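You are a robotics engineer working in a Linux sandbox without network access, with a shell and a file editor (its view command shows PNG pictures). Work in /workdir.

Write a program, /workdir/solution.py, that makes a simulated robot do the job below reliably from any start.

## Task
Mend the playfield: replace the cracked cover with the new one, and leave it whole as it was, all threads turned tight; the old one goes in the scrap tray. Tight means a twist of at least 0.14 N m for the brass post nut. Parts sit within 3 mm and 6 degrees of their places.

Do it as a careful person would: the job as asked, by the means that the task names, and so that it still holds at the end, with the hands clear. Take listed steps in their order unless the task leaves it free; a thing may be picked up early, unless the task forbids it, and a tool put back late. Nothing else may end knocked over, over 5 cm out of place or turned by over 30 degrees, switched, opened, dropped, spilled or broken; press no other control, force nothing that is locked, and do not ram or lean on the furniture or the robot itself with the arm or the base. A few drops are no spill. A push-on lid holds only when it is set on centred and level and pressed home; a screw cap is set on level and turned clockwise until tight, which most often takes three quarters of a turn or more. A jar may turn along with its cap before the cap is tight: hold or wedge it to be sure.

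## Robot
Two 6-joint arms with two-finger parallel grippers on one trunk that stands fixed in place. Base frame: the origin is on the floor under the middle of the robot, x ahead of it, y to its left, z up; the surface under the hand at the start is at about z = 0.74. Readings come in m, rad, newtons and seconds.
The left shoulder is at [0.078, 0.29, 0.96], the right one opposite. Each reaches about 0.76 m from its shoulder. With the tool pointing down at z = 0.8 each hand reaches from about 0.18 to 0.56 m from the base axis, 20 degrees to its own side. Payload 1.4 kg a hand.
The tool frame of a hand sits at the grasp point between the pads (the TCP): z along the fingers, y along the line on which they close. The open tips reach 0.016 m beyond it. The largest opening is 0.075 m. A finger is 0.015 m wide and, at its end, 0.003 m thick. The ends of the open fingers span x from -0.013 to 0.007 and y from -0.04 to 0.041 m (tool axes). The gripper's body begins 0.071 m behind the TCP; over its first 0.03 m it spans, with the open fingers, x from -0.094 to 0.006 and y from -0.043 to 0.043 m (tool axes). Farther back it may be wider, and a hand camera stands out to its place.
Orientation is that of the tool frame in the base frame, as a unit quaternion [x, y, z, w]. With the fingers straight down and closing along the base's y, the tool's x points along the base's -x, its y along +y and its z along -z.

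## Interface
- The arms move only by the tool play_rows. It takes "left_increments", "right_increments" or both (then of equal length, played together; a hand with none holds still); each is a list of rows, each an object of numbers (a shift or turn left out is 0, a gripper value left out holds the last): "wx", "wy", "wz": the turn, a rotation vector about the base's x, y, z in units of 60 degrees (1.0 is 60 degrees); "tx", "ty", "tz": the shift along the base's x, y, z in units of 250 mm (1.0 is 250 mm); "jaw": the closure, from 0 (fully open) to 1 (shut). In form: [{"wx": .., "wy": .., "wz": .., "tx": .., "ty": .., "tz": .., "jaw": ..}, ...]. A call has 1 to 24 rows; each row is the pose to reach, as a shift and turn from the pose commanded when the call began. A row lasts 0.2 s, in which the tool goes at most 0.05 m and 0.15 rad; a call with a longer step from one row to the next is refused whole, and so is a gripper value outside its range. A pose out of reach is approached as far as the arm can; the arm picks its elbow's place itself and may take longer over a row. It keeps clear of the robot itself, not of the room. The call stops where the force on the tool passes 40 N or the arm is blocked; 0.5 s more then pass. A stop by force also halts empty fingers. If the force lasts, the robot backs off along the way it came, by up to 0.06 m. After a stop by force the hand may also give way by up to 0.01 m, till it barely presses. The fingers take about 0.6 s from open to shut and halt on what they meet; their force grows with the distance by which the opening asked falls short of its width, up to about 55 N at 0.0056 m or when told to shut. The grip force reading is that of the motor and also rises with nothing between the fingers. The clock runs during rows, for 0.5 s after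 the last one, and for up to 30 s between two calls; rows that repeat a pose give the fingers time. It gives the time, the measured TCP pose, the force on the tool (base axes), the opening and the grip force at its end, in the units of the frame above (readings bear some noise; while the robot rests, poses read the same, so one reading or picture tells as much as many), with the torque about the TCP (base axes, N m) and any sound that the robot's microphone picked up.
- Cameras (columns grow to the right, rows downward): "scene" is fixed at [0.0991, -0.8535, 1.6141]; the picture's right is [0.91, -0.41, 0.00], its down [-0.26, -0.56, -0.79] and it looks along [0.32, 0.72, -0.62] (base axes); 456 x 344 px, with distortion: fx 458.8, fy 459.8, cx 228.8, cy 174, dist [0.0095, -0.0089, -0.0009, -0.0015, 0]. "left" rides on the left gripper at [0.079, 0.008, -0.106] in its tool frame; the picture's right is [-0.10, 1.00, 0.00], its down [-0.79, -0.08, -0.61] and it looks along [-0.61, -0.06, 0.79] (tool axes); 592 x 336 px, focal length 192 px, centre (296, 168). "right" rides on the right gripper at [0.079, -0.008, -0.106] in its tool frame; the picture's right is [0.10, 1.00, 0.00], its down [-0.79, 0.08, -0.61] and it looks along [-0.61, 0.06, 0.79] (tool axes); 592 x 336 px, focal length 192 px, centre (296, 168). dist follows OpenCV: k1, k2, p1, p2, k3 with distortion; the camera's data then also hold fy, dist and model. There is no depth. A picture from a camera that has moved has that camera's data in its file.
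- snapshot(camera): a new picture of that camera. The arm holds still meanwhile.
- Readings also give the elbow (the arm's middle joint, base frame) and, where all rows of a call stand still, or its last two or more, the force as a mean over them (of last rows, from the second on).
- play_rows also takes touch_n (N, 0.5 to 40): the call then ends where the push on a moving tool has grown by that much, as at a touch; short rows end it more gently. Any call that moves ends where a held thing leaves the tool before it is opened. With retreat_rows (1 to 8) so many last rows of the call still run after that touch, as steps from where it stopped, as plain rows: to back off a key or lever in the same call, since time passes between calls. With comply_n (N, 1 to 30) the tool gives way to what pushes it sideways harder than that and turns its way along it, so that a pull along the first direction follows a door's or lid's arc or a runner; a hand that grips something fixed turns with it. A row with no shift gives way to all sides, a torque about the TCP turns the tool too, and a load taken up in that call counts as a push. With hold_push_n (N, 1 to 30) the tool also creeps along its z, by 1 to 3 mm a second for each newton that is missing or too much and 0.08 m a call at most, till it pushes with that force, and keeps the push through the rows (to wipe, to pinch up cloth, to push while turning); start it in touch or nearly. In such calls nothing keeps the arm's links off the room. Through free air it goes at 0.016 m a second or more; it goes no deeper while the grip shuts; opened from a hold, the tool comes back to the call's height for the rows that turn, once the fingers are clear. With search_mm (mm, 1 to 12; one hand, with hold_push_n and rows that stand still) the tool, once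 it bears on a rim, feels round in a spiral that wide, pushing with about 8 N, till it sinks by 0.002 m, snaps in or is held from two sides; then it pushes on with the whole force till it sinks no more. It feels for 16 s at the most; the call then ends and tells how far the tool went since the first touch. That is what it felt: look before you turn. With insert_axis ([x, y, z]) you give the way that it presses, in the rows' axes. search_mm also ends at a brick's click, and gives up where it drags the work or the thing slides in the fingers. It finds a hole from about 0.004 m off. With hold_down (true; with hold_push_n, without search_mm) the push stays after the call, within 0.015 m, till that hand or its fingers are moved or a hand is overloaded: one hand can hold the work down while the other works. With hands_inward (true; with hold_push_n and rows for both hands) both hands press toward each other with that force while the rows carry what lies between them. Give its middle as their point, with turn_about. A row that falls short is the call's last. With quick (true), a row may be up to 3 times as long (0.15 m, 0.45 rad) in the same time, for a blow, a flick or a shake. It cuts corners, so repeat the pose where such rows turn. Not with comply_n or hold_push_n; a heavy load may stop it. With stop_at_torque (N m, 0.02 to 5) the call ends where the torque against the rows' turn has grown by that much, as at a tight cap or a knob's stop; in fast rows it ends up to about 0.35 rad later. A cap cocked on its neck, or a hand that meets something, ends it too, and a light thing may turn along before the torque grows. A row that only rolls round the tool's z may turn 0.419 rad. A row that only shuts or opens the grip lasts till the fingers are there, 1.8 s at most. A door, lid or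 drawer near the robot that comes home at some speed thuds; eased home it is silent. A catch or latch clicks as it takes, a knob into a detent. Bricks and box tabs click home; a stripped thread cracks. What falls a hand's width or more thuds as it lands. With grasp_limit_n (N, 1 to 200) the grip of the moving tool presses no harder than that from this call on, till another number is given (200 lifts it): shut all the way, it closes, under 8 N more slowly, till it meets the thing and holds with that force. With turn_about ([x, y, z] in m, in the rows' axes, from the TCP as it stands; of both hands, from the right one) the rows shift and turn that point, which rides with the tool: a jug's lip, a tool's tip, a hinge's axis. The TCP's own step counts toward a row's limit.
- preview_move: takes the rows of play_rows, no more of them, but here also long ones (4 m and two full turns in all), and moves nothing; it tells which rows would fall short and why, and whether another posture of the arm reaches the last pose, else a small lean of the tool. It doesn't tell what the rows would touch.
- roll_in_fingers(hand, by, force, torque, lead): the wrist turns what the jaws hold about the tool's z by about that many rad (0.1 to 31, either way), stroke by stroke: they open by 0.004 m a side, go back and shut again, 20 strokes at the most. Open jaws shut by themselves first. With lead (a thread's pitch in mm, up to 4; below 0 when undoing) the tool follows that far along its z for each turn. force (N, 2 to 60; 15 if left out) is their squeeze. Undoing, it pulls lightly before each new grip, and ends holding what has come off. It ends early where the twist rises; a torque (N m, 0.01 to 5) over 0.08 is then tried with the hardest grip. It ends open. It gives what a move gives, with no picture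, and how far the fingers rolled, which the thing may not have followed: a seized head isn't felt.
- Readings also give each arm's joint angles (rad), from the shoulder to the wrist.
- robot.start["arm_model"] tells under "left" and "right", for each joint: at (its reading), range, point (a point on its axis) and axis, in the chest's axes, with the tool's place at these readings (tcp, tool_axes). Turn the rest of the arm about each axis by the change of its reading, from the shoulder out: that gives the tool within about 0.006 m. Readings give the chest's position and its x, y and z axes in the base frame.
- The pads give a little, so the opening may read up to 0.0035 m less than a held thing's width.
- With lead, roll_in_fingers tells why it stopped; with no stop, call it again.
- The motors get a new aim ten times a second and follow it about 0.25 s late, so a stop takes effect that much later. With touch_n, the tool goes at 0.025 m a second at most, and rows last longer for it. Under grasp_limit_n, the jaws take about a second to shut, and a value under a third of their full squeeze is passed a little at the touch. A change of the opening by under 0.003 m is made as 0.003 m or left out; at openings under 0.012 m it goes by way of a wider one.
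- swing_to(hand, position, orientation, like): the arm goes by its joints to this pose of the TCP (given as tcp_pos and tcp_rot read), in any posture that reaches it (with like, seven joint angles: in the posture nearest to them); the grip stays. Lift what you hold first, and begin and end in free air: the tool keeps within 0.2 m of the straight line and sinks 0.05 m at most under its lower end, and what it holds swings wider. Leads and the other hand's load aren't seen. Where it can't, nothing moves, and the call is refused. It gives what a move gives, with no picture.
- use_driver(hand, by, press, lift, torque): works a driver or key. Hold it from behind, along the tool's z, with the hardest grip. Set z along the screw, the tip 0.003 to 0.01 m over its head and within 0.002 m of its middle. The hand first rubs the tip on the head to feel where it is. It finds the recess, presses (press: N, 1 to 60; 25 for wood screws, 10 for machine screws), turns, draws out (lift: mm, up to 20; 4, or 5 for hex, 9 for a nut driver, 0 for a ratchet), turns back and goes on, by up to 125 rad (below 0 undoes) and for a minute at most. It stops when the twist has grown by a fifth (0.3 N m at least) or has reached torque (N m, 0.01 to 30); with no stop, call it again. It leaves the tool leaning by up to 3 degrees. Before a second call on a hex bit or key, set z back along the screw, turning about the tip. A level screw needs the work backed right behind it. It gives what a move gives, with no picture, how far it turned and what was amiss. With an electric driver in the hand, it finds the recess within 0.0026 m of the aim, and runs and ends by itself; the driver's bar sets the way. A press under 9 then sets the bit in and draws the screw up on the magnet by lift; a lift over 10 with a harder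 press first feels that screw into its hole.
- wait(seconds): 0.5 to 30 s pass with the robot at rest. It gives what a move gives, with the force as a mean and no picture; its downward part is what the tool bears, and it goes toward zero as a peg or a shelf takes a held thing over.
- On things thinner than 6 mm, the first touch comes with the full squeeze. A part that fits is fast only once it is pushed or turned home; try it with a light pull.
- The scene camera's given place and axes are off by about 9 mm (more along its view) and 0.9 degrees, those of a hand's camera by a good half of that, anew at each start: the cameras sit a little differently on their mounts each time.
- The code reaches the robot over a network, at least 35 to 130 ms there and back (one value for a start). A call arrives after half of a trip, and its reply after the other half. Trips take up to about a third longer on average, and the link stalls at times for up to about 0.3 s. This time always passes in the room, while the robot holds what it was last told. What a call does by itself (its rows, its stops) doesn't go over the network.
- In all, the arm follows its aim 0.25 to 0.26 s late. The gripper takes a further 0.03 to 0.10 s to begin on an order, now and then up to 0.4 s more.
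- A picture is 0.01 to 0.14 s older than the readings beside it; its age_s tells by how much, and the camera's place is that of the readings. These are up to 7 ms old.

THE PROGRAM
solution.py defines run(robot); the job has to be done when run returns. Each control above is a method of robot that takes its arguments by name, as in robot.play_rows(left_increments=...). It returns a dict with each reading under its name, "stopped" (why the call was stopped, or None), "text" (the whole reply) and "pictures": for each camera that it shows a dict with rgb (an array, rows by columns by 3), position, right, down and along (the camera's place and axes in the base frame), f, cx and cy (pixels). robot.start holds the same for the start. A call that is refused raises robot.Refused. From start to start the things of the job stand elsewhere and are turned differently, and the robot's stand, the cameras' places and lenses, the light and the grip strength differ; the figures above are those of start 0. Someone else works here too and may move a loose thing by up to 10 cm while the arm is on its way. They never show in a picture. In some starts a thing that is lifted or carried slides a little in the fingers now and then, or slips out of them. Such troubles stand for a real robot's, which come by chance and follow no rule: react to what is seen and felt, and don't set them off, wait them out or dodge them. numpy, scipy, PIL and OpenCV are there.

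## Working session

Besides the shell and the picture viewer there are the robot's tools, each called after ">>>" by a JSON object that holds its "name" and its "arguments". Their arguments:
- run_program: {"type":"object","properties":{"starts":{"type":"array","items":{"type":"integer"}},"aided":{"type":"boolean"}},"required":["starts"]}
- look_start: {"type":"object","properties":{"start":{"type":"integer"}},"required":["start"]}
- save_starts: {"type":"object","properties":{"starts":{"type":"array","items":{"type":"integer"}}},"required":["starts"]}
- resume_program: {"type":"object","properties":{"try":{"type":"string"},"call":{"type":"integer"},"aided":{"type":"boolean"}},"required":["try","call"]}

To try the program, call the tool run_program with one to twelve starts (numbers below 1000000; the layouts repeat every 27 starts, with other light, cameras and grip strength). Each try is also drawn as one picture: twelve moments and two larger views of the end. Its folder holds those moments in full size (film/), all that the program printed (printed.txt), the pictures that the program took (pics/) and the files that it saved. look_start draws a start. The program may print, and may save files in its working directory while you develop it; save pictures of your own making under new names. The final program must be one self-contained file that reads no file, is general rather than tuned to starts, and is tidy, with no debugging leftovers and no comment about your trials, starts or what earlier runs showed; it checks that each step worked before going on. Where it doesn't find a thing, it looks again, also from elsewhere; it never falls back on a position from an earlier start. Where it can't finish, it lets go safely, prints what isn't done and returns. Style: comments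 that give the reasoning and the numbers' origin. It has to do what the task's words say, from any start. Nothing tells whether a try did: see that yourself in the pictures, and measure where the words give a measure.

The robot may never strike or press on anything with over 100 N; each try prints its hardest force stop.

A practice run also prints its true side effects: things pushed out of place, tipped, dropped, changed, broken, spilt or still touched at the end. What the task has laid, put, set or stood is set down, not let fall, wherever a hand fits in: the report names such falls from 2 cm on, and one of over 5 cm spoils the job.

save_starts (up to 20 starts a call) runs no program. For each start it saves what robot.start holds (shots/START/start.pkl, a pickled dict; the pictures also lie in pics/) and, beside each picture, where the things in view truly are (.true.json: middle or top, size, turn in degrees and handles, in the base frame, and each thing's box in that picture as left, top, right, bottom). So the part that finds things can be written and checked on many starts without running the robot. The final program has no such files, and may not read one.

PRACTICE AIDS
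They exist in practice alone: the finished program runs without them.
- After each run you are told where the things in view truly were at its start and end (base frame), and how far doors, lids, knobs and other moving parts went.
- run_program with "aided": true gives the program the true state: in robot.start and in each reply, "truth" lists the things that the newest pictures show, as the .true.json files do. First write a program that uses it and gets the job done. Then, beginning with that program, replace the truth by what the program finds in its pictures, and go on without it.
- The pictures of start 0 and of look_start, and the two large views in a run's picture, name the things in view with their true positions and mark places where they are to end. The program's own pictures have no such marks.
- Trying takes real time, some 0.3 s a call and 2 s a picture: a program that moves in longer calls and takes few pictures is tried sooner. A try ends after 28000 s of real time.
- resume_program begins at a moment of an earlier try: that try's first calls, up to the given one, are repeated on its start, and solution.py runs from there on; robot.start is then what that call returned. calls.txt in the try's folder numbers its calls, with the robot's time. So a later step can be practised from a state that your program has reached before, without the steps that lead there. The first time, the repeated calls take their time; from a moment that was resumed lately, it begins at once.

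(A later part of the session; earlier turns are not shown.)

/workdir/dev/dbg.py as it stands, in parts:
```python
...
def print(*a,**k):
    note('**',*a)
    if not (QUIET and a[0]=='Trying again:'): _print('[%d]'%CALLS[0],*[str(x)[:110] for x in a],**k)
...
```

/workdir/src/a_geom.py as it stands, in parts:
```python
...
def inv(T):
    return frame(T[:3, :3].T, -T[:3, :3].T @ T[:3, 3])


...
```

```bash
cd /workdir && sed -n 1,330p src/f_job.py
```

```text
# ---------------------------------------------------------------- what is in the way

class Room:
    """Convex solids round the things that a hand must not hit, by name."""

    def __init__(self):
        self.hulls = {}

    def put(self, name, pose, solids):
        self.hulls[name] = [ConvexHull(apply(pose, solid)) for solid in solids]

    def distance(self, points):
        return min((points @ hull.equations[:, :3].T + hull.equations[:, 3]).max(1).min()
                   for hulls in self.hulls.values() for hull in hulls)

    def ground(self, point, names):
        """Height of the table, or of the uppermost of these things, at this place."""
        return max((hull.max_bound[2] for name in names for hull in self.hulls.get(name, [])
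                    if (hull.equations @ [*point[:2], hull.max_bound[2] - 0.5 * MM, 1]).max() < 0), default=TABLE)


def best(options):
    """Of (merit, cost, *plan), the plan with the most merit less cost; None if none has merit."""
    options = [option for option in options if option[0] > 0]
    return max(options, key=lambda option: option[0] - option[1])[2:] if options else None


# ---------------------------------------------------------------- the job

# Places in the playfield's frame (mm). The nuts wait on its blue and red corners, a short
# and low way from their studs, or else on the table in front of it.
PARKING = [(-96, 45), (-72, -66), (-96, -12), (0, -125), (-60, -125), (60, -125)]
BENCHES = list(itertools.product((-260, -180, -100, -20, 60, 140), (-140, -190)))  # free table to turn a nut over on
LOOKOUTS = [(-40, -20), (-60, -160), (-200, -60), (-180, 70), (70, 30), (90, -140), (200, 0), (-210, -190)]
# Grips across a cover, as point (mm) and heading in its frame: between its two long edges, which
# passes between the rest's rails, from the pin's corner to the edge opposite, and nearer its narrow end.
COVER_GRIPS = [(point, np.radians(heading + turn), cost) for turn in (0, 180)
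               for point, heading, cost in (((-8, -5), 99.2, 0), ((-5.4, -23), 106, 0.1), ((-11, 13), 99.2, 0.5))]
COVER_LEANS = np.r_[np.radians([-15, 0]), LEANS]
FACE_DOWN = np.diag([-1.0, 1.0, -1.0, 1.0])


class Job:
    """Each step first looks how things stand, so that it can simply be run again after a mishap."""

    def __init__(self, robot):
        self.robot = robot
        self.hands = self.left, self.right = Hand(robot, "left"), Hand(robot, "right")
        self.hand = self.left  # the hand at work; the other one is parked
        self.room = Room()
        self.field = self.seat = None
        self.attempt = 0  # counts the tries of a step, so that each can come at it from another side
        self.tried = []  # the grips that have come to nothing in this step
        self.seen = {}  # last known poses: "tray", the "old" and "new" cover, and the loose nuts by their studs
        self.parked = set()  # the studs whose nuts were left upright on a parking place

    # -- getting about

    def spot(self, x, y):
        """The point on the playfield or the table at x, y (mm) in the playfield's frame."""
        point = apply(self.field, [x * MM, y * MM, 0])
        return np.r_[point[:2], self.room.ground(point, ["slab"])]

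    def park(self):
        side = np.sign(self.hand.linkage.base[1])
        self.hand.travel(tool_pose([0.28, 0.46 * side, 0.97], 0.5 * side, 0), CLEAR + 0.04, FULL_OPENING)

    def use(self, hand):
        if hand is not self.hand:
            self.park()
            self.hand = hand
        return hand

    def merit(self, hand, grip, opening):
        """How well a hand gets at a pose: 1 with 0.2 rad left in each joint and 9 mm round the fingers,
        0 with 0.05 rad or 1 mm; the body, whose shape is less sure, needs 5 mm more.
        The tips' nearness to the ground below them is no fault."""
        room = (hand.room(grip, raised(grip, 0.035)) - 0.05) / 0.15
        if room < -0.25 or grip[1, 3] * np.sign(hand.linkage.base[1]) < -0.28:  # the other hand is parked beyond that
            return -1
        fingers, body = apply(grip, finger_points(opening)), apply(grip, BODY)
        fingers[:, 2] = np.maximum(fingers[:, 2], self.room.ground(apply(grip, PAD), ["slab"]) + 0.01)
        free = min(self.room.distance(fingers), self.room.distance(body) - 5 * MM, body[:, 2].min() - TABLE)
        return min(1, room, (free - MM) / (8 * MM))

    def repeats(self, grip):
        """How many failed grips are like this one."""
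        return sum(norm(gap(grip, other) / np.repeat([3 * MM, 0.2], 3)) < 1 for other in self.tried)

    def stances(self, hand, point, leans, headings=()):
        """(cost, heading, lean) for a hand at this point, these headings included: steep and straight ahead costs least."""
        out = hand.linkage.outward(point)
        liked = (0, 0.8, -0.8)[self.attempt % 3]
        turns = np.r_[np.radians(np.arange(-105, 106, 15)), wrap(np.array(headings) - out)]
        return [(0.5 * abs(lean - LEANS[0]) + 0.15 * abs(turn - liked) + 0.3 * (hand is not self.hand), out + turn, lean)
                for turn in turns for lean in leans]

    def lookouts(self, near):
        """(view, place) from 13 cm above the table: at near, then all round, then from the sides.

        The fingers stay 4 cm short of the place, which brings it to the middle of the picture.
        """
        places = [near] + sorted((self.spot(*place) for place in LOOKOUTS), key=lambda place: norm(place - near))
        for turn, place in itertools.product(np.roll((0, -0.8, 0.8), self.attempt), places):
            empty = self.hand.held is None
            poses = [(hand, lean, tool_pose(np.r_[place[:2], TABLE + 0.13], hand.linkage.outward(place) + turn, lean, [-0.04, 0, 0.01]))
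                     for hand in self.hands if empty or hand is self.hand for lean in LEANS]
            plan = best((self.merit(hand, pose, FULL_OPENING), 2 * lean + 0.4 * (hand is not self.hand), hand, pose)
                        for hand, lean, pose in poses)
            if plan:
                self.use(plan[0]).travel(plan[1], CLEAR, FULL_OPENING if empty else None)
                yield self.hand.look(), place

    def carry(self, target):
        """Takes the held thing to target, gently and just 8 mm clear of all: should it slip, it has not far to fall."""
        hand = self.hand

        def clear(T):
            while min(self.room.distance(hand.laden(T)), hand.bottom(T) - TABLE) < 8 * MM:
                T = raised(T, 2 * MM)
            return T[2, 3]
        way = [hand.goal(), *hand.line(hand.goal(), target, 0.012)]
        heights = maximum_filter1d([clear(T) for T in way], 3)  # a step early and late, since the arm cuts corners
        if not hand.move(*(hand.eased(raised(T, z - T[2, 3])) for T, z in zip(way, heights)), target, step=0.015):
            hand.travel(target, CLEAR, step=0.015)

    def lower(self, target, depth):
        """Brings the held thing over target, and then down till it would reach to this height."""
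        hand = self.hand
        target = raised(target, depth - hand.bottom(target))
        self.carry(raised(target, 0.015))
        view = hand.look()
        if view.fix:
            hand.nudge(gap(target, view.tool), 4 * MM, rest=1)
        else:  # without the playfield in sight the height is some millimetres less sure, so it feels for the ground
            hand.nudge(gap(raised(target, -5 * MM), view.tool), 4 * MM, rest=1, touch_n=10)
        return target @ hand.held

    def recover(self, thing):
        """After a mishap the hand keeps what it still holds, or else opens; then it rises."""
        hand = self.hand
        self.parked.discard(thing)
        if hand.held is not None:
            self.seen[thing] = hand.pose() @ hand.held
            if not hand.lost_load():
                return hand.nudge(0.015 * UP, 5 * MM)
        hand.release(min(max(hand.opening() + 0.012, NUT_OPENING), FULL_OPENING))

    def withdraw(self):
        """Lowers whatever is still held till it touches something, lets go, and takes the hand clear."""
        hand = self.hand
        if hand.held is not None:
            hand.nudge((TABLE - hand.bottom(hand.goal())) * UP, 6 * MM, touch_n=10)
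            hand.release(min(hand.opening() + 0.015, FULL_OPENING))
        self.park()
        return True

    # -- the start

    def find_playfield(self):
        """By the scene camera; should the arms hide it there, by the hands' cameras or with the arms aside."""
        def pictures():
            yield from (self.robot.start["pictures"][camera] for camera in ("scene", "left", "right"))
            for self.hand in (self.right, self.left):
                self.park()
            yield self.robot.snapshot(camera="scene")["pictures"]["scene"]
        for picture in pictures():
            _, found = best_match(locate(View(picture), PLAYFIELD, frame(None, [0.45, 0.05, FIELD_TOP]), 0.3, 3 * MM, 60))
            if found is not None:
                return level([*found[:2, 3], FIELD_TOP], yaw_of(found))
        raise Failed("the playfield was not found")

    def survey(self):
        """Finds the playfield and gauges both hands by it. The playfield then defines the room's frame."""
        self.field = self.find_playfield()
        self.seen["old"] = self.seat = self.field @ frame(None, SEAT * MM)
        self.room.put("slab", self.field, [SLAB])
        self.room.put("fittings", self.field, [*FITTINGS, *STUDS.values(), LEAFLET])
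        for hand in self.hands:
            hand.field, pictures = self.field, [self.robot.start["pictures"][hand.side]]
            while not hand.calibrate(pictures):
                if len(pictures) > 4:
                    raise Failed(f"the {hand.side} camera does not show its fingers")
                hand.nudge([0, 0, 0, 0, 0, 0.3 * (-1) ** len(pictures) * len(pictures)])
                pictures.append(self.robot.snapshot(camera=hand.side)["pictures"][hand.side])
            hand.anchor(hand.view(pictures[0]))
        return True

    def find_parts(self):
        """Nothing is taken apart before the tray and the new cover are known to be there."""
        self.use(self.right)
        self.find_tray(self.spot(200, 0))
        self.use(self.left)
        self.find_new_cover(np.r_[self.spot(-200, -30)[:2], REST_TOP + COVER_THICK])
        return True

    # -- nuts

    def within(self, point):
        """In front of the leaflet and its pictures, and short of the other work on the table."""
        x, y, _ = apply(inv(self.field), point)
        return abs(x) < 0.36 and -0.3 < y < 0.14

    def feet(self, view, pixel):
        """The places where a nut may rest whose head shows at this pixel, give or take 6 mm."""
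        feet = [view.on_level(pixel, z + HEAD[2]) - HEAD for z in (TABLE, FIELD_TOP, COVER_TOP)]
        return [foot for foot in feet if self.within(foot) and any(
            abs(self.room.ground(foot[:2] + d * MM, ["slab", "fittings"]) - foot[2]) < MM for d in corners(6, 6))]

    def other_nuts(self, post):
        """The heads of the other nut, if it is loose; it is noted as in the way."""
        nuts = [self.seen[other] for other in (FAR, NEAR) if other != post and other in self.seen]
        self.room.put("nuts", np.eye(4), [apply(nut, NUT) for nut in nuts])
        return [apply(nut, HEAD) for nut in nuts]

    def nut_view(self, view):
        """The view without the nuts on their studs, and without the tray and the rest, which may pass for brass."""
        view = view.without(self.field, [STUDS[post] for post in STUDS if post not in self.seen])
        return view.without(self.seen["tray"], [TRAY]).without(self.seen.get("rest", self.seen["tray"]), [REST])

    def nut_signs(self, view):
        """Where a picture suggests the head of a loose nut, the likeliest first. Wood and shade are seldom as rich as brass."""
        view = self.nut_view(view)
        signs = [best_match(match for foot in self.feet(view, pixel) for match in match_nut(view, resting_nuts(foot)[::3], 0.01))
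                 for pixel in blobs(warm_mask(view, (0.3, 1.0), 0.78), 12)[:20]]
        return [apply(nut, HEAD) for score, nut in sorted(signs, key=lambda sign: -sign[0]) if score > 170]

    def close_looks(self, point):
        """Views from three sides with nothing in the line of sight, the fingers open some 4 cm above the point."""
        def options(turn):
            for hand, height, aside, lean in itertools.product(self.hands, (0.04, 0.07), (0, 0.3, -0.3), ALL_LEANS[:5]):
                pose = grip_pose(point + height * UP, hand.linkage.outward(point) + turn + aside, lean)
                sight = point + np.outer(np.arange(10, 60, 5) * MM, unit((pose @ hand.mount)[:3, 3] - point))
                cost = 2 * (hand is not self.hand) + abs(lean - 0.3) + abs(aside) + 20 * height
                yield min(self.merit(hand, pose, FULL_OPENING), self.room.distance(sight) / (3 * MM)), cost, hand, pose
        for turn in (-0.9, 0, 0.9):
            plan = best(options(turn))
            if plan:
                self.use(plan[0]).travel(plan[1], CLEAR, FULL_OPENING)
                yield self.nut_view(self.hand.look())

    def inspect(self, view, sign):
        """Pose of the nut of which a view gave this sign, or None if close looks find none.

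        One picture tells neither how high a nut lies nor, for certain, which way up.
        """
        views = list(self.close_looks(sign))
        score, nut = best_match(judge(views, self.feet(view, view.project(sign))))
        return nut if len(views) > 1 and score > 225 - 8 * self.attempt else None

    def find_nut(self, post):
        """Looks for this stud's nut, starting where it was last seen."""
        near, others = self.seen[post][:3, 3], self.other_nuts(post)
        passed = list(others)
        for view, _ in self.lookouts(near):
            if post in self.parked and find_bore(view, near + BORE, 6 * MM, glare=True) is not None:
                return self.seen[post]
            self.parked.discard(post)
            eye = view.pose[:3, 3]
            for sign in self.nut_signs(view):
                if all(norm(np.cross(point - eye, unit(sign - eye))) > 0.012 for point in passed):
                    nut = self.inspect(view, sign)
                    if nut is not None and all(norm(apply(nut, HEAD) - other) > 0.012 for other in others):
                        self.seen[post] = nut
                        return nut
                    passed.append(sign)
        raise Failed("a nut was not found")

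    def take_nut(self, post, hands, leans):
        """Takes this stud's nut by its head, in the grip that does most toward standing it upright."""
        nut = self.seen[post]
        square = np.arctan2(nut[1, 2], nut[0, 2]) + np.array([0, np.pi])  # the headings along its axis

        def options():
            for hand, short in itertools.product(hands, (0, 4 * MM)):
                for cost, heading, lean in self.stances(hand, nut[:3, 3], leans, square):
                    grip = loose_grip(nut, heading, lean, short)
                    held = inv(grip) @ nut
                    cost += 100 * short + 4 * abs(held[1, 2]) + min(tumble_cost(held, after) for after in [lean, *ALL_LEANS[1:]])
                    yield self.merit(hand, grip, NUT_OPENING), cost + self.repeats(grip), hand, heading, lean, short

        def follow(view):
            if post in self.parked:
                bore = find_bore(view, apply(self.seen[post], BORE), 0.01, glare=True)
                shift = None if bore is None else bore - apply(nut, BORE)
            else:  # a hand that leans far sees it too flatly to judge its distance: only the sideways shift counts
                score, found = match_nut(self.nut_view(view), [nut], 0.01)[0]
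                ray = unit(apply(found, HEAD) - view.pose[:3, 3])
                shift = np.cross(np.cross(ray, gap(found, nut)[:3]), ray) if score > 40 else None
            if shift is None:
                raise Failed("a nut is not where it was")
            self.seen[post] = moved(nut, shift)
            return loose_grip(self.seen[post], *stance)
        plan = best(options())
        if plan is None:
            raise Failed("a nut cannot be reached")
        hand, *stance = plan
        self.tried.append(loose_grip(nut, *stance))
        self.use(hand).travel(raised(self.tried[-1], 0.035), CLEAR, NUT_OPENING)
        view = hand.approach(follow, (0.014, 0), 2 * MM)
        hand.jaws(0, grasp_limit_n=30)
        hand.held, hand.shape = inv(view.tool) @ self.seen[post], NUT
        hand.held[1, 3] -= apply(hand.held, HEAD)[1]  # the jaws have centred it
        if hand.lost_load():
            raise Failed("the fingers missed a nut")
        self.tried.pop()

    def park_nut(self, post):
        """Stands the held nut on the nearest free parking place. If it cannot be turned upright
        in this grip, it is laid where the hand can take it again at a small lean."""
        hand, others = self.hand, self.other_nuts(post)

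        def options(places, leans, again):
            for foot in (self.spot(*place) for place in places):
                if all(norm(foot - other) > 0.04 for other in others):
                    for cost, heading, lean in self.stances(hand, foot, leans):
                        merit = min(self.merit(hand, nut_grip(foot, heading, each), NUT_OPENING) for each in [lean, *again])
                        yield merit, cost + tumble_cost(hand.held, lean) + 8 * norm(foot - hand.goal()[:3, 3]), foot, heading, lean
        leans = [np.clip(righting_lean(hand.held), *ALL_LEANS[[0, -1]]), *ALL_LEANS]
        plan = best(options(PARKING, [lean for lean in leans if tumble_cost(hand.held, lean) < 2], []))
        plan = plan or best(options(BENCHES, ALL_LEANS[3:], ALL_LEANS[:1]))
        if plan is None:
            raise Failed("no place was found for a nut")
        self.seen[post] = raised(self.lower(nut_grip(*plan), plan[0][2] - 2 * MM), 2 * MM)
        hand.release(NUT_OPENING)

    def ready_nut(self, post):
        """Tells whether this stud's nut stands upright on a parking place; if not, brings it a step nearer to that."""
        nut = self.seen[post]
        if tilt_of(nut) < 0.1 and min(norm(self.spot(*place) - nut[:3, 3]) for place in PARKING) < 0.012:
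```

```bash
cd /workdir && sed -n 331,670p src/f_job.py
```

```text
            self.parked.add(post)
        if post not in self.parked:
            self.take_nut(post, self.hands, ALL_LEANS)
            self.park_nut(post)
        return post in self.parked

    def wrench(self, post):
        return Wrench(self.left, apply(self.seat, np.r_[HOLES[post], 0] * MM))

    def nut_on_stud(self, post, wrench, *headings):
        """The nut's rise, with the hand above it at the last heading; or None, once it has been found elsewhere."""
        self.use(self.left)
        self.seen.setdefault(post, frame(None, wrench.foot))
        rise = wrench.look_over(*headings)
        if rise is None and norm(self.find_nut(post)[:3, 3] - wrench.foot) < 6 * MM and tilt_of(self.seen[post]) < 0.1:
            self.use(self.left)
            return wrench.look_over(*headings) or THREAD / 2
        return rise

    def take_nut_off(self, post):
        if self.hand.held is None:
            wrench = self.wrench(post)
            rise = self.nut_on_stud(post, wrench, wrench.left, wrench.right)
            if rise is None:
                return self.ready_nut(post)
            wrench.undo(np.clip(rise, 0, THREAD))
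            self.parked.add(post)
        self.park_nut(post)
        return post in self.parked and find_bore(self.hand.look(), apply(self.seen[post], BORE), 0.01, glare=True) is not None

    def gauge_nut(self, wrench):
        """Rests the held nut on the cover, 28 mm from the stud toward the middle.

        One picture cannot tell how deep the nut sits in the fingers, but with its height known it can.
        """
        hand = self.hand
        foot = wrench.foot + 0.028 * unit(apply(self.seat, np.r_[HOLES.mean(0), 0] * MM) - wrench.foot)
        heading = np.interp(self.attempt % 3, (-0.3, 3), (wrench.left, wrench.right))
        self.lower(moved(wrench.pose(heading, 0), foot - wrench.foot), foot[2] - 4 * MM)
        view = hand.look(learn=False)
        bore = find_bore(view, foot + BORE, 0.01, glare=True)
        if bore is None:
            raise Failed("the nut does not show in the fingers")
        hand.held = inv(view.tool) @ frame(None, bore - BORE)

    def start_nut(self, wrench):
        """Sets the held nut on the stud and turns it till the thread has caught.

        The stud's taper leads it in from 3 mm off; if it misses, it stays up on the tip.
        """
        hand, above = self.hand, STUD_HEIGHT + 5 * MM
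        for _ in range(3):
            self.gauge_nut(wrench)
            self.carry(wrench.pose(wrench.left, above))
            hand.approach(lambda view: wrench.pose(wrench.left, above), (), 1.2 * MM)
            hand.nudge((THREAD - 3 * MM - above) * UP, 3 * MM, rest=1)
            if wrench.rise_of_held() < (THREAD + STUD_HEIGHT) / 2 and wrench.catches():
                return True
        return False

    def put_nut_on(self, post):
        wrench = self.wrench(post)
        if self.hand.held is not None:
            self.park_nut(post)
        rise = self.nut_on_stud(post, wrench, wrench.right, wrench.left)
        if rise is None:
            if not self.ready_nut(post):
                return False
            self.take_nut(post, [self.left], [wrench.lean])
            caught = self.start_nut(wrench)
        else:
            wrench.straddle(wrench.left, THREAD - 3 * MM)
            caught = wrench.catches()
            if not caught:
                self.hand.held, self.hand.shape = inv(wrench.pose(0, 0)) @ frame(None, wrench.foot), NUT
        if not caught:
            raise Failed("a nut's thread does not catch")
        wrench.run_down()
        rise = wrench.look_over(wrench.right, wrench.left)
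        if rise is not None and rise > THREAD / 2:
            wrench.look_over(wrench.left, wrench.right)
            wrench.undo(rise)
            raise Failed("a nut sticks on its thread")
        wrench.tighten()
        self.seen.pop(post)
        return True

    # -- covers

    def find_tray(self, near):
        for view, _ in self.lookouts(near):
            tray = self.tray_in(view)
            if tray is not None:
                self.seen["tray"] = tray
                return self.room.put("tray", tray, TRAY_WALLS)
        raise Failed("the scrap tray was not found")

    def tray_in(self, view):
        return find_tray(self.hand.past_load(view), self.seen.get("tray", level(self.spot(200, 0), yaw_of(self.field))))

    def find_cover(self, outline, near, kinds=()):
        """Pose of a cover that lies level on something or, having slipped, face down or propped up.

        kinds: (outline, plane) for further ways in which it may look.
        """
        ways = [(np.eye(3), z + COVER_THICK) for z in (TABLE, REST_TOP, FIELD_TOP, COVER_TOP - COVER_THICK)]
        ways += [(FACE_DOWN[:3, :3], z) for z in (TABLE, FIELD_TOP)]
        ways += [(rot(0.45 * rot(k * np.pi / 3 * UP)[0]), FIELD_TOP) for k in range(6)]
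        for view, place in self.lookouts(near):
            planes = [(outline, frame(R, [*place[:2], z])) for R, z in ways]
            _, cover = best_match((count, pose) for kind in [*kinds, *planes] for count, pose in locate(view, *kind, 0.14, 1.4 * MM, 40)
                                  if self.within(pose[:3, 3]) and apply(pose, COVER)[:, 2].min() > TABLE - 0.012
                                  and looks_new(view, pose) == (outline is NEW_COVER))
            if cover is not None:
                return cover
        raise Failed("a cover was not found")

    def find_new_cover(self, near):
        """Also notes its rest, which lies hidden under it at first; once the cover is off, all of the rest is in the way."""
        cover = self.seen["new"] = self.find_cover(NEW_COVER, near)
        self.room.put("cover", cover, [COVER])
        resting = abs(cover[2, 3] - REST_TOP - COVER_THICK) < 5 * MM and tilt_of(cover) < 0.08
        if resting:
            self.seen.setdefault("rest", level([*cover[:2, 3], REST_TOP + COVER_THICK], yaw_of(cover)))
        if "rest" in self.seen:
            self.room.put("rest", self.seen["rest"], RAILS if resting else [REST])

    def cover_grips(self, cover):
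        """(cost, tool pose) for the ways to take a cover by its edges, with the jaws along it or, if it is tilted, level.

        The tips reach 4 mm below its underside, or just press on the ground.
        """
        for point, heading, cost in COVER_GRIPS:
            middle, across = apply(cover, np.r_[point, -1.5] * MM), cover[:3, :3] @ rot(heading * UP)[:, 1]
            slope = np.arcsin(across[2])
            for roll, lean in itertools.product((slope, 0) if abs(slope) > 0.1 else (slope,), COVER_LEANS):
                depth = 5.5 * MM + 0.024 * abs(slope - roll)
                grip = (level(middle, np.arctan2(-across[0], across[1])) @ frame(rot([roll, 0, 0]))
                        @ grip_pose((tip_depth(lean) - depth) * UP, 0, lean))
                tips = [finger[finger[:, 2].argmin()] for finger in np.split(apply(grip, finger_points(COVER_OPENING)), 2)]
                lift = max(0, *(self.room.ground(tip, ["slab"]) - 2 * MM - tip[2] for tip in tips))
                if lift < 6 * MM:
                    yield cost + abs(lean - LEANS[0]) + 0.5 * abs(roll), raised(grip, lift)

    def cover_plan(self, cover, places):
        """(hand, tool pose) for taking a cover so that the hand can also lay it at one of these poses, or None."""
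        def options():
            for (cost, grip), hand in itertools.product(self.cover_grips(cover), self.hands):
                merit = self.merit(hand, grip, COVER_OPENING)
                if merit > 0:
                    merit = min(merit, max((self.merit(hand, place @ inv(cover) @ grip, LET_GO) for place in places), default=0))
                yield merit, cost + self.repeats(grip) + 0.1 * (hand is not self.hand), hand, grip
        return best(options())

    def stages(self, places):
        """Poses on the free table from which a hand can take a cover to one of these poses."""
        poses = [level(self.spot(*place) + COVER_THICK * UP, yaw_of(self.field) + turn) for place in BENCHES for turn in (0, 1, -1)]
        poses = [pose @ FACE_DOWN if places[0][2, 2] < 0 else pose for pose in poses]
        return [pose for pose in poses if self.room.distance(apply(pose, COVER)) > 0.016 and self.cover_plan(pose, places)]

    def drag_cover(self, cover):
        """Draws a cover 6 cm toward the most room, with the shut fingers' tips pressed 4 mm (8 N) into its face."""
        middle, edges = apply(cover, np.r_[HOLES.mean(0), 0] * MM), apply(raised(cover, 9 * MM), COVER[len(COVER) // 2:])

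        def options():
            for hand, way in itertools.product(self.hands, np.arange(12) * np.pi / 6):
                shift = 0.06 * rot(way * UP)[:, 0]
                free = np.mean([min(self.room.distance(edges + part * shift), 0.012) for part in (0.25, 0.5, 1)])
                for cost, heading, lean in self.stances(hand, middle, LEANS[::2]):
                    grip = grip_pose(middle + (tip_depth(lean) - 4 * MM) * UP, heading, lean)
                    yield min(self.merit(hand, T, 0) for T in (grip, moved(grip, shift))), cost - 300 * free, hand, grip, shift
        plan = best(options())
        if plan:
            hand, grip, shift = plan
            self.use(hand).travel(raised(grip, 0.035), CLEAR, 0)
            hand.approach(lambda view: grip, (0.014, 0), 4 * MM)
            hand.nudge(shift, 6 * MM, rest=1, touch_n=20)
            hand.nudge(0.015 * UP)

    def take_cover(self, name, outline, places):
        """Picks a cover up in a grip that serves for one of these poses, or else for a stage on the way."""
        cover, looks = self.seen[name], itertools.count()

        def follow(view):
            found = refit(view, outline, self.seen[name])
            if found is None or norm(gap(found, self.seen[name])[:3]) > 0.012:
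                if next(looks) == 0 and cover is not self.seat:  # from closer up the fingers may hide too much of it
                    raise Failed("a cover is not where it was")
            elif cover is not self.seat:
                self.seen[name] = found
                next(looks)
            return self.seen[name] @ inv(cover) @ grip
        self.other_nuts(None)
        plan = self.cover_plan(cover, places) or self.cover_plan(cover, self.stages(places))
        if plan is None:
            self.drag_cover(cover)
            raise Failed("the fingers did not fit round a cover")
        hand, grip = plan
        self.tried.append(grip)
        self.use(hand).travel(raised(grip, 0.04), CLEAR, COVER_OPENING)
        hand.approach(follow, (0.014, 0), 2.5 * MM)
        hand.jaws(0, grasp_limit_n=20)
        if not 0.025 < hand.opening() < 0.058:
            raise Failed("the fingers missed a cover")
        hand.held, hand.shape = inv(grip) @ cover, COVER
        hand.nudge(0.018 * UP, 4 * MM)
        self.see_held(outline, hand.look())

    def aim_cover(self, name, places):
        """The tool pose that lays the held cover at one of these poses. If there is none
        in this grip, the cover is laid on the table, to be taken anew."""
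        def choose(places):  # the grip was planned with a margin, some of which may be used up
            poses = [place @ inv(hand.held) for place in places]
            return best((self.merit(hand, pose, LET_GO) + 0.25, 0, pose) for pose in poses)
        hand = self.hand
        plan = choose(places)
        if plan:
            return plan[0]
        plan = choose(self.stages(places))
        if plan is None:
            raise Failed("no place was found for a cover")
        self.seen[name] = self.lower(plan[0], TABLE)
        hand.release(LET_GO)
        return None

    def see_held(self, outline, view):
        """Notes how the cover now sits in the fingers."""
        cover = refit(view, outline, view.tool @ self.hand.held, (5 * MM, 0.15))
        if cover is not None:
            self.hand.held = inv(view.tool) @ cover
        return cover is not None

    def beds(self):
        """The old cover's poses as it is let go in the tray; 6 mm off the middle sideways centres the fingers."""
        way_up = FACE_DOWN if self.seen["old"][2, 2] < 0 else np.eye(4)
        return [self.seen["tray"] @ level([0, 0, COVER_THICK + 6 * MM], yaw) @ way_up @ frame(None, [6 * MM, along, 0])
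                for yaw in (0, np.pi) for along in (0, 7 * MM, -7 * MM)]

    def scrap_old_cover(self):
        if self.hand.held is None:
            self.find_tray(self.seen["tray"][:3, 3])
            cover = self.find_cover(OLD_COVER, self.seen["old"][:3, 3], [(SCRAPPED_COVER, raised(self.seen["tray"], COVER_THICK))])
            if np.all(np.abs(apply(inv(self.seen["tray"]) @ cover, COVER)) < [0.06, 0.09, 0.014]):
                return True
            self.seen["old"] = self.seat if self.seated(cover, 2) else cover
            self.take_cover("old", OLD_COVER, self.beds())
        hand, target = self.hand, self.aim_cover("old", self.beds())
        if target is None:
            return False
        self.carry(raised(target, 0.04))
        view = hand.look()
        cover, tray, before = target @ hand.held, self.tray_in(view), self.seen["tray"]
        self.see_held(OLD_COVER, view)
        if tray is None or norm(gap(tray, before)[:3]) > 0.012:
            self.find_tray(before[:3, 3])
            if norm(gap(self.seen["tray"], before)[:3]) > 0.012:
                return False
        # The tips stay just off the floor, so as not to drag the tray; the cover is let go some 6 mm above it.
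        self.seen["old"] = self.lower(moved(target, gap(cover, target @ hand.held)[:3]), TRAY_FLOOR + 2 * MM)
        hand.release(LET_GO)
        return False

    def seated(self, cover, slack=1):
        """With a slack of 1, well within the 3 mm and 6 degrees that the task allows."""
        error = gap(cover, self.seat) / slack
        return norm(error[:2]) < 2.5 * MM and abs(error[2]) < 2.2 * MM and norm(error[3:]) < np.radians(2.5)

    def fit_new_cover(self):
        if self.hand.held is None:
            self.find_new_cover(self.seen["new"][:3, 3])
            if self.seated(self.seen["new"]):
                return True
            if self.seen["new"][2, 2] < 0:
                raise Failed("the new cover lies face down")
            self.room.put("cover", self.seen["new"], [])
            self.take_cover("new", NEW_COVER, [self.seat])
        if self.aim_cover("new", [self.seat]) is None:
            return False
        hand, above = self.hand, STUD_HEIGHT + COVER_THICK + 4 * MM

        def over_studs(view):
            if not self.see_held(NEW_COVER, view):
                raise Failed("the new cover does not show in the fingers")
            return raised(self.seat, above) @ inv(hand.held)
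        self.carry(raised(self.seat, above + 3 * MM) @ inv(hand.held))
        hand.approach(over_studs, (), 0.9 * MM)
        hand.nudge(-(above + 1.5 * MM) * UP, 3 * MM, rest=1)
        view = hand.look(learn=False)
        over_studs(view)
        self.seen["new"] = view.tool @ hand.held
        if self.seen["new"][2, 3] > COVER_TOP + 5 * MM:
            raise Failed("the new cover does not go over the studs")
        hand.release(LET_GO)
        return False

    # -- the whole

    def achieve(self, step, thing=None):
        """Runs a step, which handles this thing, till it tells that it is done or has failed ten times."""
        self.attempt, self.tried, troubled = 0, [], False
        for _ in range(24):
            try:
                if troubled:
                    self.recover(thing)
                troubled = False
                if step():
                    return True
            except Failed as trouble:
                print("Trying again:", trouble)
                self.attempt, troubled = self.attempt + 1, True
                if self.attempt == 10:
                    break
        return False


def work(robot):
    job = Job(robot)
    steps = [("find the playfield", job.survey), ("find the tray and the new cover", job.find_parts),
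             ("take off the near nut", lambda: job.take_nut_off(NEAR), NEAR),
             ("take off the far nut", lambda: job.take_nut_off(FAR), FAR),
             ("scrap the old cover", job.scrap_old_cover, "old"), ("fit the new cover", job.fit_new_cover, "new"),
             ("put on the far nut", lambda: job.put_nut_on(FAR), FAR),
             ("put on the near nut", lambda: job.put_nut_on(NEAR), NEAR)]
    for k, (_, *step) in enumerate(steps):
        if not job.achieve(*step):
            print("Not done:", ", ".join(name for name, *_ in steps[k:]))
            break
    job.achieve(job.withdraw)
```

```bash
cd /workdir && ls runs | tail -8; python3 dev/tc2.py 024_start253 2>&1 | head -50; cat dev/e13.py; cat dev/dbg.py; cat dev/tr.sh
```

```text
022_start243
022_start244
022_start246
022_start249
022_start253
022_start256
023_start0
024_start253
start253 F130(-35,6,31|1) *missed F146(-35,6,31|0) T 
  Do(46) F169(47,6,16|16) T F192(204,-1,-19|0) F195(-223,33,-7|1) T 
  Dn(-168) F211(-157,31,-17|20) T F234(-34,5,33|0)
# injected cover drops along the nominal way
BUD={'old':1,'new':1}; NOM={}
def tcov(job,name):
    if job.robot.stale: return 'stale'
    return [(infield(apply(job.W,t['centre'])).tolist(),round(t['yaw']),round(t['tilt'])) for t in job.robot.truth or [] if t['name']==dict(old='cracked cover',new='new cover')[name]]
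_carry=Job.carry; _move=Hand.move
def carry(job,target):
    name='old' if TAG[0]=='scrap_old_cover' else 'new'; h=job.hand
    if h.shape is COVER and BUD[name]>0 and norm(gap(target,h.goal())[:2])>.1:
        BUD[name]-=1; far=RNG[0].uniform(.04,.09)
        def move(self,*poses,**k):
            Hand.move=_move; poses=[p for p in poses if norm(gap(p,poses[0])[:2])<far]
            _move(self,*poses,step=.015,rest=0); note('DROP',name,infield(self.pose()@self.held))
            self.play([self.aim]*2,self.opening()+.010); self.jaws(0); self.jaws(0)
        Hand.move=move
    return _carry(job,target)
Job.carry=carry
after(Job,'find_cover',lambda s,r,*a: hasattr(s,'W') and note('   found',infield(r).tolist(),round(np.degrees(yaw_of(r))),round(np.degrees(tilt_of(r))),'true',tcov(s,'old' if a[0] is OLD_COVER else 'new')))
after(Job,'drag_cover',lambda s,r,*a: note('   dragged'))
after(Job,'stages',lambda s,r,*a: note('   stages',len(r)))
RNG=[None]
def exp(robot):
    job=Job(robot); job.survey(); job.find_parts()
    RNG[0]=np.random.default_rng(int(robot.start['left_tcp_pos'][0]*1e5)); NOM.update(old=job.seat,new=job.seen['new'])
    for post in (NEAR,FAR): job.achieve(lambda: job.take_nut_off(post),post)
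    print('RESULT old',job.achieve(job.scrap_old_cover,'old'),BUD)
    job.achieve(job.withdraw)
    print('RESULT new',job.achieve(job.fit_new_cover,'new'),BUD)
    job.achieve(job.withdraw)
def run(robot):
    try: exp(Spy(robot))
    except Exception: _print(traceback.format_exc()[-350:])
    dump()
QUIET=True
def run(robot):
    RNG[0]=np.random.default_rng(int(robot.start['left_tcp_pos'][0]*1e5))
    try: work(Spy(robot))
    except Exception: _print(traceback.format_exc()[-350:])
    dump()


import pickle, time, traceback
np.set_printoptions(precision=1, suppress=True, linewidth=170)
LOG=[]; TAG=['']; CALLS=[0,0]; TRACE=[]; JOB=[None]
def fmt(x):
    if isinstance(x,(float,np.floating)): return '%.3f'%x
    return str(x)
def note(*a): TRACE.append('[%d t%.0f] '%tuple(CALLS)+' '.join(map(fmt,a)))
_print=print
def print(*a,**k):
    note('**',*a)
    if not (QUIET and a[0]=='Trying again:'): _print('[%d]'%CALLS[0],*[str(x)[:110] for x in a],**k)
QUIET=False
_look=Hand.look
def _l(self,learn=True):
    v=_look(self,learn)
    LOG.append(dict(side=self.side,t=self.reply['time'],rgb=cv2.imencode('.png',v.rgb.astype(np.uint8))[1],pose=v.pose,tool=v.tool,read=v.read,mount=self.mount,field=self.field,w=self.opening(),truth=getattr(self.robot,'truth',None),held=self.held,shape=self.shape,cam=dict(f=v.focal[0],fy=v.focal[1],cx=v.centre[0]+.5,cy=v.centre[1]+.5),call=CALLS[0],n=v.fix.count if v.fix else 0,tag=TAG[0],seen=dict(JOB[0].seen)))
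    if not v.fix: note('  (no anchor)')
    return v
Hand.look=_l
def dump():
    pickle.dump(LOG,open('log.pkl','wb')); open('trace.txt','w').write('\n'.join(TRACE)+'\n'); pickle.dump(STATES,open('states.pkl','wb'))
class Spy:
    def __init__(s,r): s._r=r; s.start=r.start; s.Refused=r.Refused; s.truth=r.start.get('truth'); s.stale=False
    def __getattr__(s,n):
        f=getattr(s._r,n)
        def g(**k):
            r=f(**k); CALLS[0]+=1; CALLS[1]=r.get('time',CALLS[1])
            if r.get('stopped') or 'out of reach' in r['text'] or 'sound' in r['text']: note('!!',n,[l[:120] for l in r['text'].split('\n') if not l.startswith(('left_','right_','time','chest')) and 'joints allow' not in l])
            if r.get('truth'): s.truth=r['truth']
            if n=='snapshot': s.stale=False
            if 'truth' in r: s.stale=not r['truth']
            return r
        return g
def infield(T): return (apply(inv(JOB[0].field),T[:3,3] if np.ndim(T)==2 else T)/MM).round(0)
def show(r):
    if isinstance(r,np.ndarray) and r.shape==(4,4): return '%s tilt %.0f'%(infield(r),np.degrees(tilt_of(r)))
    if isinstance(r,float): return '%.1fmm'%(r*1e3)
    return r if isinstance(r,(bool,np.bool_,type(None))) else ''
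def trace(cls,*names,enter=False):
    for n in names:
        def mk(f,n):
            def g(self,*a,**k):
                if enter: TAG[0]=n; note('>>',n,*[x for x in a if isinstance(x,(int,str))])
                r=f(self,*a,**k)
                if not enter: note('  ',n,show(r))
                return r
            return g
        setattr(cls,n,mk(getattr(cls,n),n))
def after(cls,n,fn):
    f=getattr(cls,n)
    def g(self,*a,**k):
        r=f(self,*a,**k); fn(self,r,*a); return r
    setattr(cls,n,g)
trace(Job,'survey','find_parts','take_nut_off','scrap_old_cover','fit_new_cover','put_nut_on',enter=True)
trace(Job,'find_nut','ready_nut','lower')
def tnuts(job):
    T=job.robot.truth or []
    oc=[t for t in T if t['name']=='cracked cover']
    if not hasattr(job,'W') and oc: job.W=job.seat@inv(level([*oc[0]['centre'][:2],.796],np.radians(oc[0]['yaw'])))
    if not hasattr(job,'W'): return []
    if job.robot.stale: return 'stale'
    return [(infield(apply(job.W,t['centre'])).tolist(),round(t['tilt'])) for t in T if t['name']=='brass post nut' and job.within(apply(job.W,t['centre']))]
after(Job,'find_parts',lambda s,r,*a: tnuts(s))
after(Job,'nut_signs',lambda s,r,*a: note('   signs',[infield(x).tolist() for x in r],'true',tnuts(s)))
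SC=[]
_bm=best_match
def best_match(m):
    r=_bm(m); SC.append(r[0]); return r
after(Job,'inspect',lambda s,r,*a: note('   inspect',infield(a[1]),'->',r is not None and (infield(apply(r,HEAD)).tolist(),round(np.degrees(tilt_of(r)))),'score %.0f'%SC[-1],'true',tnuts(s)))
after(Job,'park_nut',lambda s,r,*a: note('   park_nut',show(s.seen[a[0]]),'lean %.0f'%np.degrees(np.arccos(-s.hand.pose()[2,2]))))
trace(Wrench,'look_over','catches','rise_of_held')
after(Job,'gauge_nut',lambda s,r,*a: note('   gauge',s.hand.held[:3,3]/MM))
after(Job,'__init__',lambda s,r,*a: JOB.__setitem__(0,s))
after(Wrench,'__init__',lambda s,r,*a: note('   wrench',np.degrees([s.lean,s.right,s.left])))
after(Wrench,'drag',lambda s,r,*a: note('   drag',r[0],'w',s.hand.opening()))
after(Hand,'calibrate',lambda s,r,*a: note('   calibrate',r,gap(s.mount,s.given_mount)[:3]/MM))
after(Job,'take_nut',lambda s,r,*a: note('   take_nut',s.hand.side,'lean %.0f'%np.degrees(np.arccos(-s.hand.pose()[2,2])),'rights %.0f'%np.degrees(righting_lean(s.hand.held)),'held',s.hand.held[:3,3]/MM,'w',s.hand.opening()))
after(Job,'take_cover',lambda s,r,*a: note('   take_cover',s.hand.side,'lean %.0f'%np.degrees(np.arccos(-s.hand.pose()[2,2])),'held',s.hand.held[:3,3]/MM,'w',s.hand.opening()))
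after(Job,'tray_in',lambda s,r,*a: note('   tray',r is not None and (infield(r),round(np.degrees(yaw_of(inv(s.field)@r)))%180)))
after(Job,'see_held',lambda s,r,*a: note('   held',r,s.hand.held[:3,3]/MM,np.degrees(rotvec(s.hand.held[:3,:3]))))
_ap=Hand.approach
def _a(s,find,h,tol):
    E=[]
    def f(v):
        T=find(v); E.append(gap(T,v.tool)[:3]/MM); return T
    try: return _ap(s,f,h,tol)
    finally: note('   approach',*E)
Hand.approach=_a
_cu=Wrench.comes_up
PULLS=[]
def _c(s):
    z=s.hand.reading()[2,3]; r=_cu(s); PULLS.append(round(float(s.hand.reading()[2,3]-z)*1e3,1))
    if r or TAG[0]=='put_nut_on': note('   pulls',len(PULLS),PULLS[-4:],max(PULLS[:-1],default=0)); PULLS.clear()
    return r
Wrench.comes_up=_c
STATES={}
def pack(job):
    hs=[({k:v for k,v in h.__dict__.items() if k not in ('robot','linkage','errors')},dict(h.linkage.__dict__),{k:v for k,v in h.errors.__dict__.items() if k!='linkage'}) for h in job.hands]
    for h in hs: h[0]['reply']={k:v for k,v in h[0]['reply'].items() if k not in('pictures','truth','arm_model')}
    return pickle.dumps(dict(hands=hs,hand=job.hands.index(job.hand),rest={k:v for k,v in job.__dict__.items() if k not in('robot','hands','left','right','hand','room')},hulls={k:[h.points for h in v] for k,v in job.room.hulls.items()},call=CALLS[0]))
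def unpack(blob,robot):
    S=pickle.loads(blob); job=Job.__new__(Job); job.robot=robot; hs=[]
    for a,b,c in S['hands']:
        h=Hand.__new__(Hand); h.__dict__.update(a); h.robot=robot; h.linkage=Linkage.__new__(Linkage); h.linkage.__dict__.update(b)
        h.errors=ArmErrors(h.linkage); h.errors.__dict__.update(c); hs.append(h)
    job.hands=job.left,job.right=tuple(hs); job.hand=hs[S['hand']]; job.__dict__.update(S['rest']); job.room=Room()
    for k,v in S['hulls'].items(): job.room.put(k,np.eye(4),v)
    JOB[0]=job; CALLS[0]=S['call']; return job
_ach=Job.achieve
def _ac(s,step,thing=None):
    def st():
        STATES[CALLS[0]]=pack(s); return step()
    return _ach(s,st,thing)
Job.achieve=_ac
#!/bin/bash
# tr.sh run from to
grep -v "approach\|no anchor\|wrench\|lower\|>>\|ready_nut\|find_nut" runs/$1/trace.txt | awk -F'[][ ]' -v a=$2 -v b=$3 '$2>=a && $2<=b' | sed 's/, (\[-5[23].0, 60.0, 39.0\], 0)//; s/(\[-5[23].0, 60.0, 39.0\], 0), //; s/\.0\([],]\)/\1/g; s/ t[0-9]*\] */] /; s/Trying again: //' | cut -c1-150
```

```bash
cd /workdir && cut -c1-190 runs/024_start253/trace.txt | sed -n 1,200p | grep -v "no anchor" | awk 'NR>28' | head -120
```

```text
[159 t390]    held False [-1.5 -8.7 13.7] [109.9 -93.5 -45.5]
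[159 t390]    take_cover right lean 45 held [-1.5 -8.7 13.7] w 0.044
[160 t393] DROP old [46.  5. 39.]
[162 t398] ** Trying again: the right hand lost what it held
[164 t400] >> scrap_old_cover
[166 t403]    tray (array([197.,   1., -24.]), 1)
[169 t412]    found [47.0, 6.0, 16.0] -75 16 true [([47.0, 5.0, 15.0], -76, 16)]
[176 t441]    approach [  2.3   4.  -37. ] [ -0.3  -0.  -17.3] [-0.8 -0.5 -1.3]
[179 t445]    held False [-2.4 -8.7 13.6] [111.9 -95.2 -43. ]
[179 t445]    take_cover right lean 32 held [-2.4 -8.7 13.6] w 0.044
[181 t450]    tray (array([166., -31., -20.]), 95)
[181 t450]    held False [-2.4 -8.7 13.6] [111.9 -95.2 -43. ]
[183 t452]    tray (array([198.,   0., -24.]), 0)
[186 t458]    lower [203.   1. -11.] tilt 0
[188 t460] >> scrap_old_cover
[190 t463]    tray (array([199.,   0., -24.]), 0)
[192 t464]    found [204.0, -1.0, -19.0] -77 0 true [([204.0, -3.0, -19.0], -78, 0)]
[192 t464] >> fit_new_cover
[195 t486]    found [-223.0, 33.0, -7.0] -56 1 true [([-222.0, 35.0, -9.0], -56, 0)]
[201 t506]    approach [  0.3   1.1 -41. ] [ -0.8  -0.5 -15. ] [ 0.6 -1.5 -0.1]
[204 t510]    held True [-2.7 -9.2  9. ] [ 132.5 -111.2  -11.6]
[204 t510]    take_cover left lean 10 held [-2.7 -9.2  9. ] w 0.044
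[205 t512] DROP new [-168.   24.   23.]
[207 t517] ** Trying again: the left hand lost what it held
[209 t519] >> fit_new_cover
[211 t521]    found [-157.0, 31.0, -17.0] -76 20 true [([-157.0, 33.0, -18.0], -78, 21)]
[219 t543]    approach [  1.3   0.3 -41. ] [ -0.9  -0.3 -14.8] [-0.  -0.1 -4. ] [-0.1 -0.1 -4. ]
[222 t547]    held True [-1.7 -8.8 16.4] [ 128.8 -111.   -16.2]
[222 t547]    take_cover left lean 23 held [-1.7 -8.8 16.4] w 0.043
[224 t551]    held True [-1.7 -8.8 16.4] [ 128.9 -111.1  -16.3]
[226 t552]    held True [-1.7 -8.8 16.4] [ 128.8 -111.   -16.2]
[228 t553]    held True [-1.7 -8.8 16.4] [ 128.8 -111.   -16.3]
[228 t553]    approach [-0.7 -3.1 -4.5] [-0.7 -1.3 -2.1] [ 0.4 -0.5 -0.2]
[230 t556]    held True [-1.7 -8.8 16.3] [ 128.9 -111.   -16.7]
[232 t558] >> fit_new_cover
[234 t560]    found [-34.0, 5.0, 33.0] -78 0 true [([-34.0, 7.0, 30.0], -78, 0)]
[234 t560] >> put_nut_on 0
[234 t560]    wrench [ 30.  -83.6  56.4]
[240 t586]    look_over None
[242 t590]    find_nut [-96.  45.   0.] tilt 0
[242 t590]    ready_nut True
[248 t597]    approach [  1.7   0.  -39. ] [  0.9  -0.  -13. ] [-0.2  0.5  0.5]
[249 t599]    take_nut left lean 30 rights 30 held [ 6.   0.  19.9] w 0.019
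[252 t604]    lower [-48.  32.  28.] tilt 0
[253 t604]    gauge [ 6.9  0.  17.3]
[257 t607]    approach [ 2.1  3.2 -1.6] [ 0.6  0.9 -1.1]
[259 t609]    rise_of_held 5.6mm
[262 t614]    pulls 1 [3.4] 0
[262 t614]    catches True
[299 t733]    look_over 0.2mm
[301 t734]    approach [ 2.5 -0.6 -1.7]
[308 t741]    drag 0.067 w 0.034
[317 t751]    drag 0.245 w 0.019
[327 t765]    drag 0.253 w 0.018
[329 t768] >> put_nut_on 2
[329 t768]    wrench [  10.  -123.6   76.4]
[335 t780]    look_over None
[337 t784]    find_nut [-72. -66.   0.] tilt 0
[337 t784]    ready_nut True
[343 t790]    approach [  1.9  -2.5 -38.8] [  2.   -1.  -13.2] [ 0.8 -0.9 -1.8]
[344 t791]    take_nut left lean 10 rights 10 held [ 0.9  0.1 22.5] w 0.019
[347 t797]    lower [-30. -23.  28.] tilt 1
[348 t797]    gauge [ 2.8 -0.3 18.3]
[352 t800]    approach [ 0.5 -2.  -0.4] [ 0.6 -0.8 -0.4]
[354 t802]    rise_of_held 3.4mm
[356 t806]    pulls 1 [1.4] 0
[356 t806]    catches True
[384 t907]    look_over -0.3mm
[386 t909]    approach [ 1.2  1.3 -0.6]
[393 t916]    drag 0.047 w 0.034
[402 t926]    drag 0.193 w 0.018
[412 t941]    drag 0.240 w 0.018
```

```bash
cd /workdir && cut -c1-200 runs/024_start253/trace.txt | awk -F'[][ ]' '$2>=124 && $2<=162'; ls runs/024_start253; sed -n '128,160p' runs/024_start253/calls.txt | cut -c1-150
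```

```text
[124 t296] >> scrap_old_cover
[127 t305]    tray (array([199.,   1., -24.]), 0)
[130 t313]    found [-35.0, 6.0, 31.0] -78 1 true [([-35.0, 6.0, 30.0], -78, 0)]
[138 t339]    approach [ -0.3   4.1 -35.6] [  0.3   1.2 -11.2] [ 0.9 -1.7 -1.2]
[139 t344] ** Trying again: the fingers missed a cover
[141 t346] >> scrap_old_cover
[143 t349]    tray (array([199.,   0., -24.]), 0)
[146 t358]    found [-35.0, 6.0, 31.0] -78 0 true [([-35.0, 7.0, 30.0], -78, 0)]
[156 t386]    approach [  0.4  -0.3 -44.5] [  0.2  -0.6 -13.9] [1.7 1.5 6.3] [ 0.  -0.4  1.1]
[159 t390]    held False [-1.5 -8.7 13.7] [109.9 -93.5 -45.5]
[159 t390]    take_cover right lean 45 held [-1.5 -8.7 13.7] w 0.044
[160 t393] DROP old [46.  5. 39.]
[162 t398] ** Trying again: the right hand lost what it held
calls.txt
film
film.png
log.pkl
pics
printed.txt
solution.py
states.pkl
trace.txt
128 309.6 s play_rows
129 313.4 s play_rows
130 313.5 s snapshot
131 329.4 s play_rows
132 334.9 s play_rows
133 335.9 s play_rows
134 335.9 s snapshot
135 337.6 s play_rows
136 337.6 s snapshot
137 338.9 s play_rows
138 338.9 s snapshot
139 343.7 s play_rows
140 344.7 s play_rows
141 345.8 s play_rows
142 349.0 s play_rows
143 349.1 s snapshot
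144 353.6 s play_rows
145 357.6 s play_rows
146 357.6 s snapshot
147 375.1 s play_rows
148 381.0 s play_rows
149 381.9 s play_rows
150 382.0 s snapshot
151 384.0 s play_rows
152 384.0 s snapshot
153 385.4 s play_rows
154 385.4 s snapshot
155 386.4 s play_rows
156 386.5 s snapshot
157 388.9 s play_rows
158 390.4 s play_rows
159 390.5 s snapshot
160 393.2 s play_rows
```

```bash
cd /workdir && cat dev/show.py | head -40; python3 dev/show.py 024_start253 2 1.3 - 136 138 156 159; python3 - <<'E'
import pickle,numpy as np
np.set_printoptions(precision=1,suppress=True,linewidth=170)
L=pickle.load(open('runs/024_start253/log.pkl','rb'))
for l in L:
    if 130<=l['call']<=160: print(l['call'],l['side'],l['n'],(np.linalg.inv(l['field'])@l['tool'])[:3,3]*1e3, l['tool'][:3,2]*100, l['read'][:3,3]*1e3,l['w'])
E
```

```text
# usage: show.py run cols scale crop call...   (looks nearest to these calls; a:b = range)
exec(open('/workdir/dev/lib.py').read())
L=pickle.load(open(glob.glob(f'/workdir/runs/{sys.argv[1]}/log.pkl')[0],'rb'))
sel=[]
for a in sys.argv[5:]:
    if ':' in a: lo,hi=map(int,a.split(':')); sel+=[l for l in L if lo<=l['call']<=hi]
    else: sel.append(min(L,key=lambda l:abs(l['call']-int(a))))
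ims=[(cv2.imdecode(l['rgb'],1) if l['rgb'].ndim<3 else l['rgb'])[...,::-1].copy() for l in sel]
if sys.argv[4]!='-':
    x0,y0,x1,y1=map(int,sys.argv[4].split(',')); ims=[i[y0:y1,x0:x1] for i in ims]
mont(ims,'/workdir/v/a.png',int(sys.argv[2]),float(sys.argv[3]),[l['call'] for l in sel])
130 left 269 [-53.8 -28.4 109.3] [ 17.   -5.7 -98.4] [492.2 172.9 872.7] 0.0745
134 right 326 [-34.5 -23.8  76.7] [ 56.6  28.4 -77.4] [491.9 170.2 856.9] 0.066
136 right 299 [-37.5 -23.7  52.3] [ 56.6  29.4 -77. ] [490.6 173.4 833. ] 0.066
138 right 274 [-40.5 -23.7  42.3] [ 56.8  30.4 -76.5] [490.7 175.6 823.3] 0.066
143 right 284 [233.8 -20.6 100.6] [ 15.7  39.3 -90.6] [555.6 -98.6 873.3] 0.075
146 left 406 [-22. -34. 111.] [ 15.8   7.2 -98.5] [494.7 140.1 874.4] 0.0745
150 right 291 [-42.2  -6.3  85.1] [ 66.3  25.9 -70.2] [507.5 180.5 865.2] 0.066
152 right 272 [-42.5  -6.   54.5] [ 65.9  25.2 -70.8] [507.  181.1 834.6] 0.066
154 right 236 [-40.7  -8.   34.4] [ 65.3  24.2 -71.8] [506.3 178.1 815.5] 0.066
156 right 259 [-42.3  -5.9  39.5] [ 66.   25.1 -70.8] [507.6 180.2 820.6] 0.066
159 right 264 [-42.5  -5.7  54.3] [ 66.2  25.6 -70.5] [508.1 180.6 836. ] 0.0437
```

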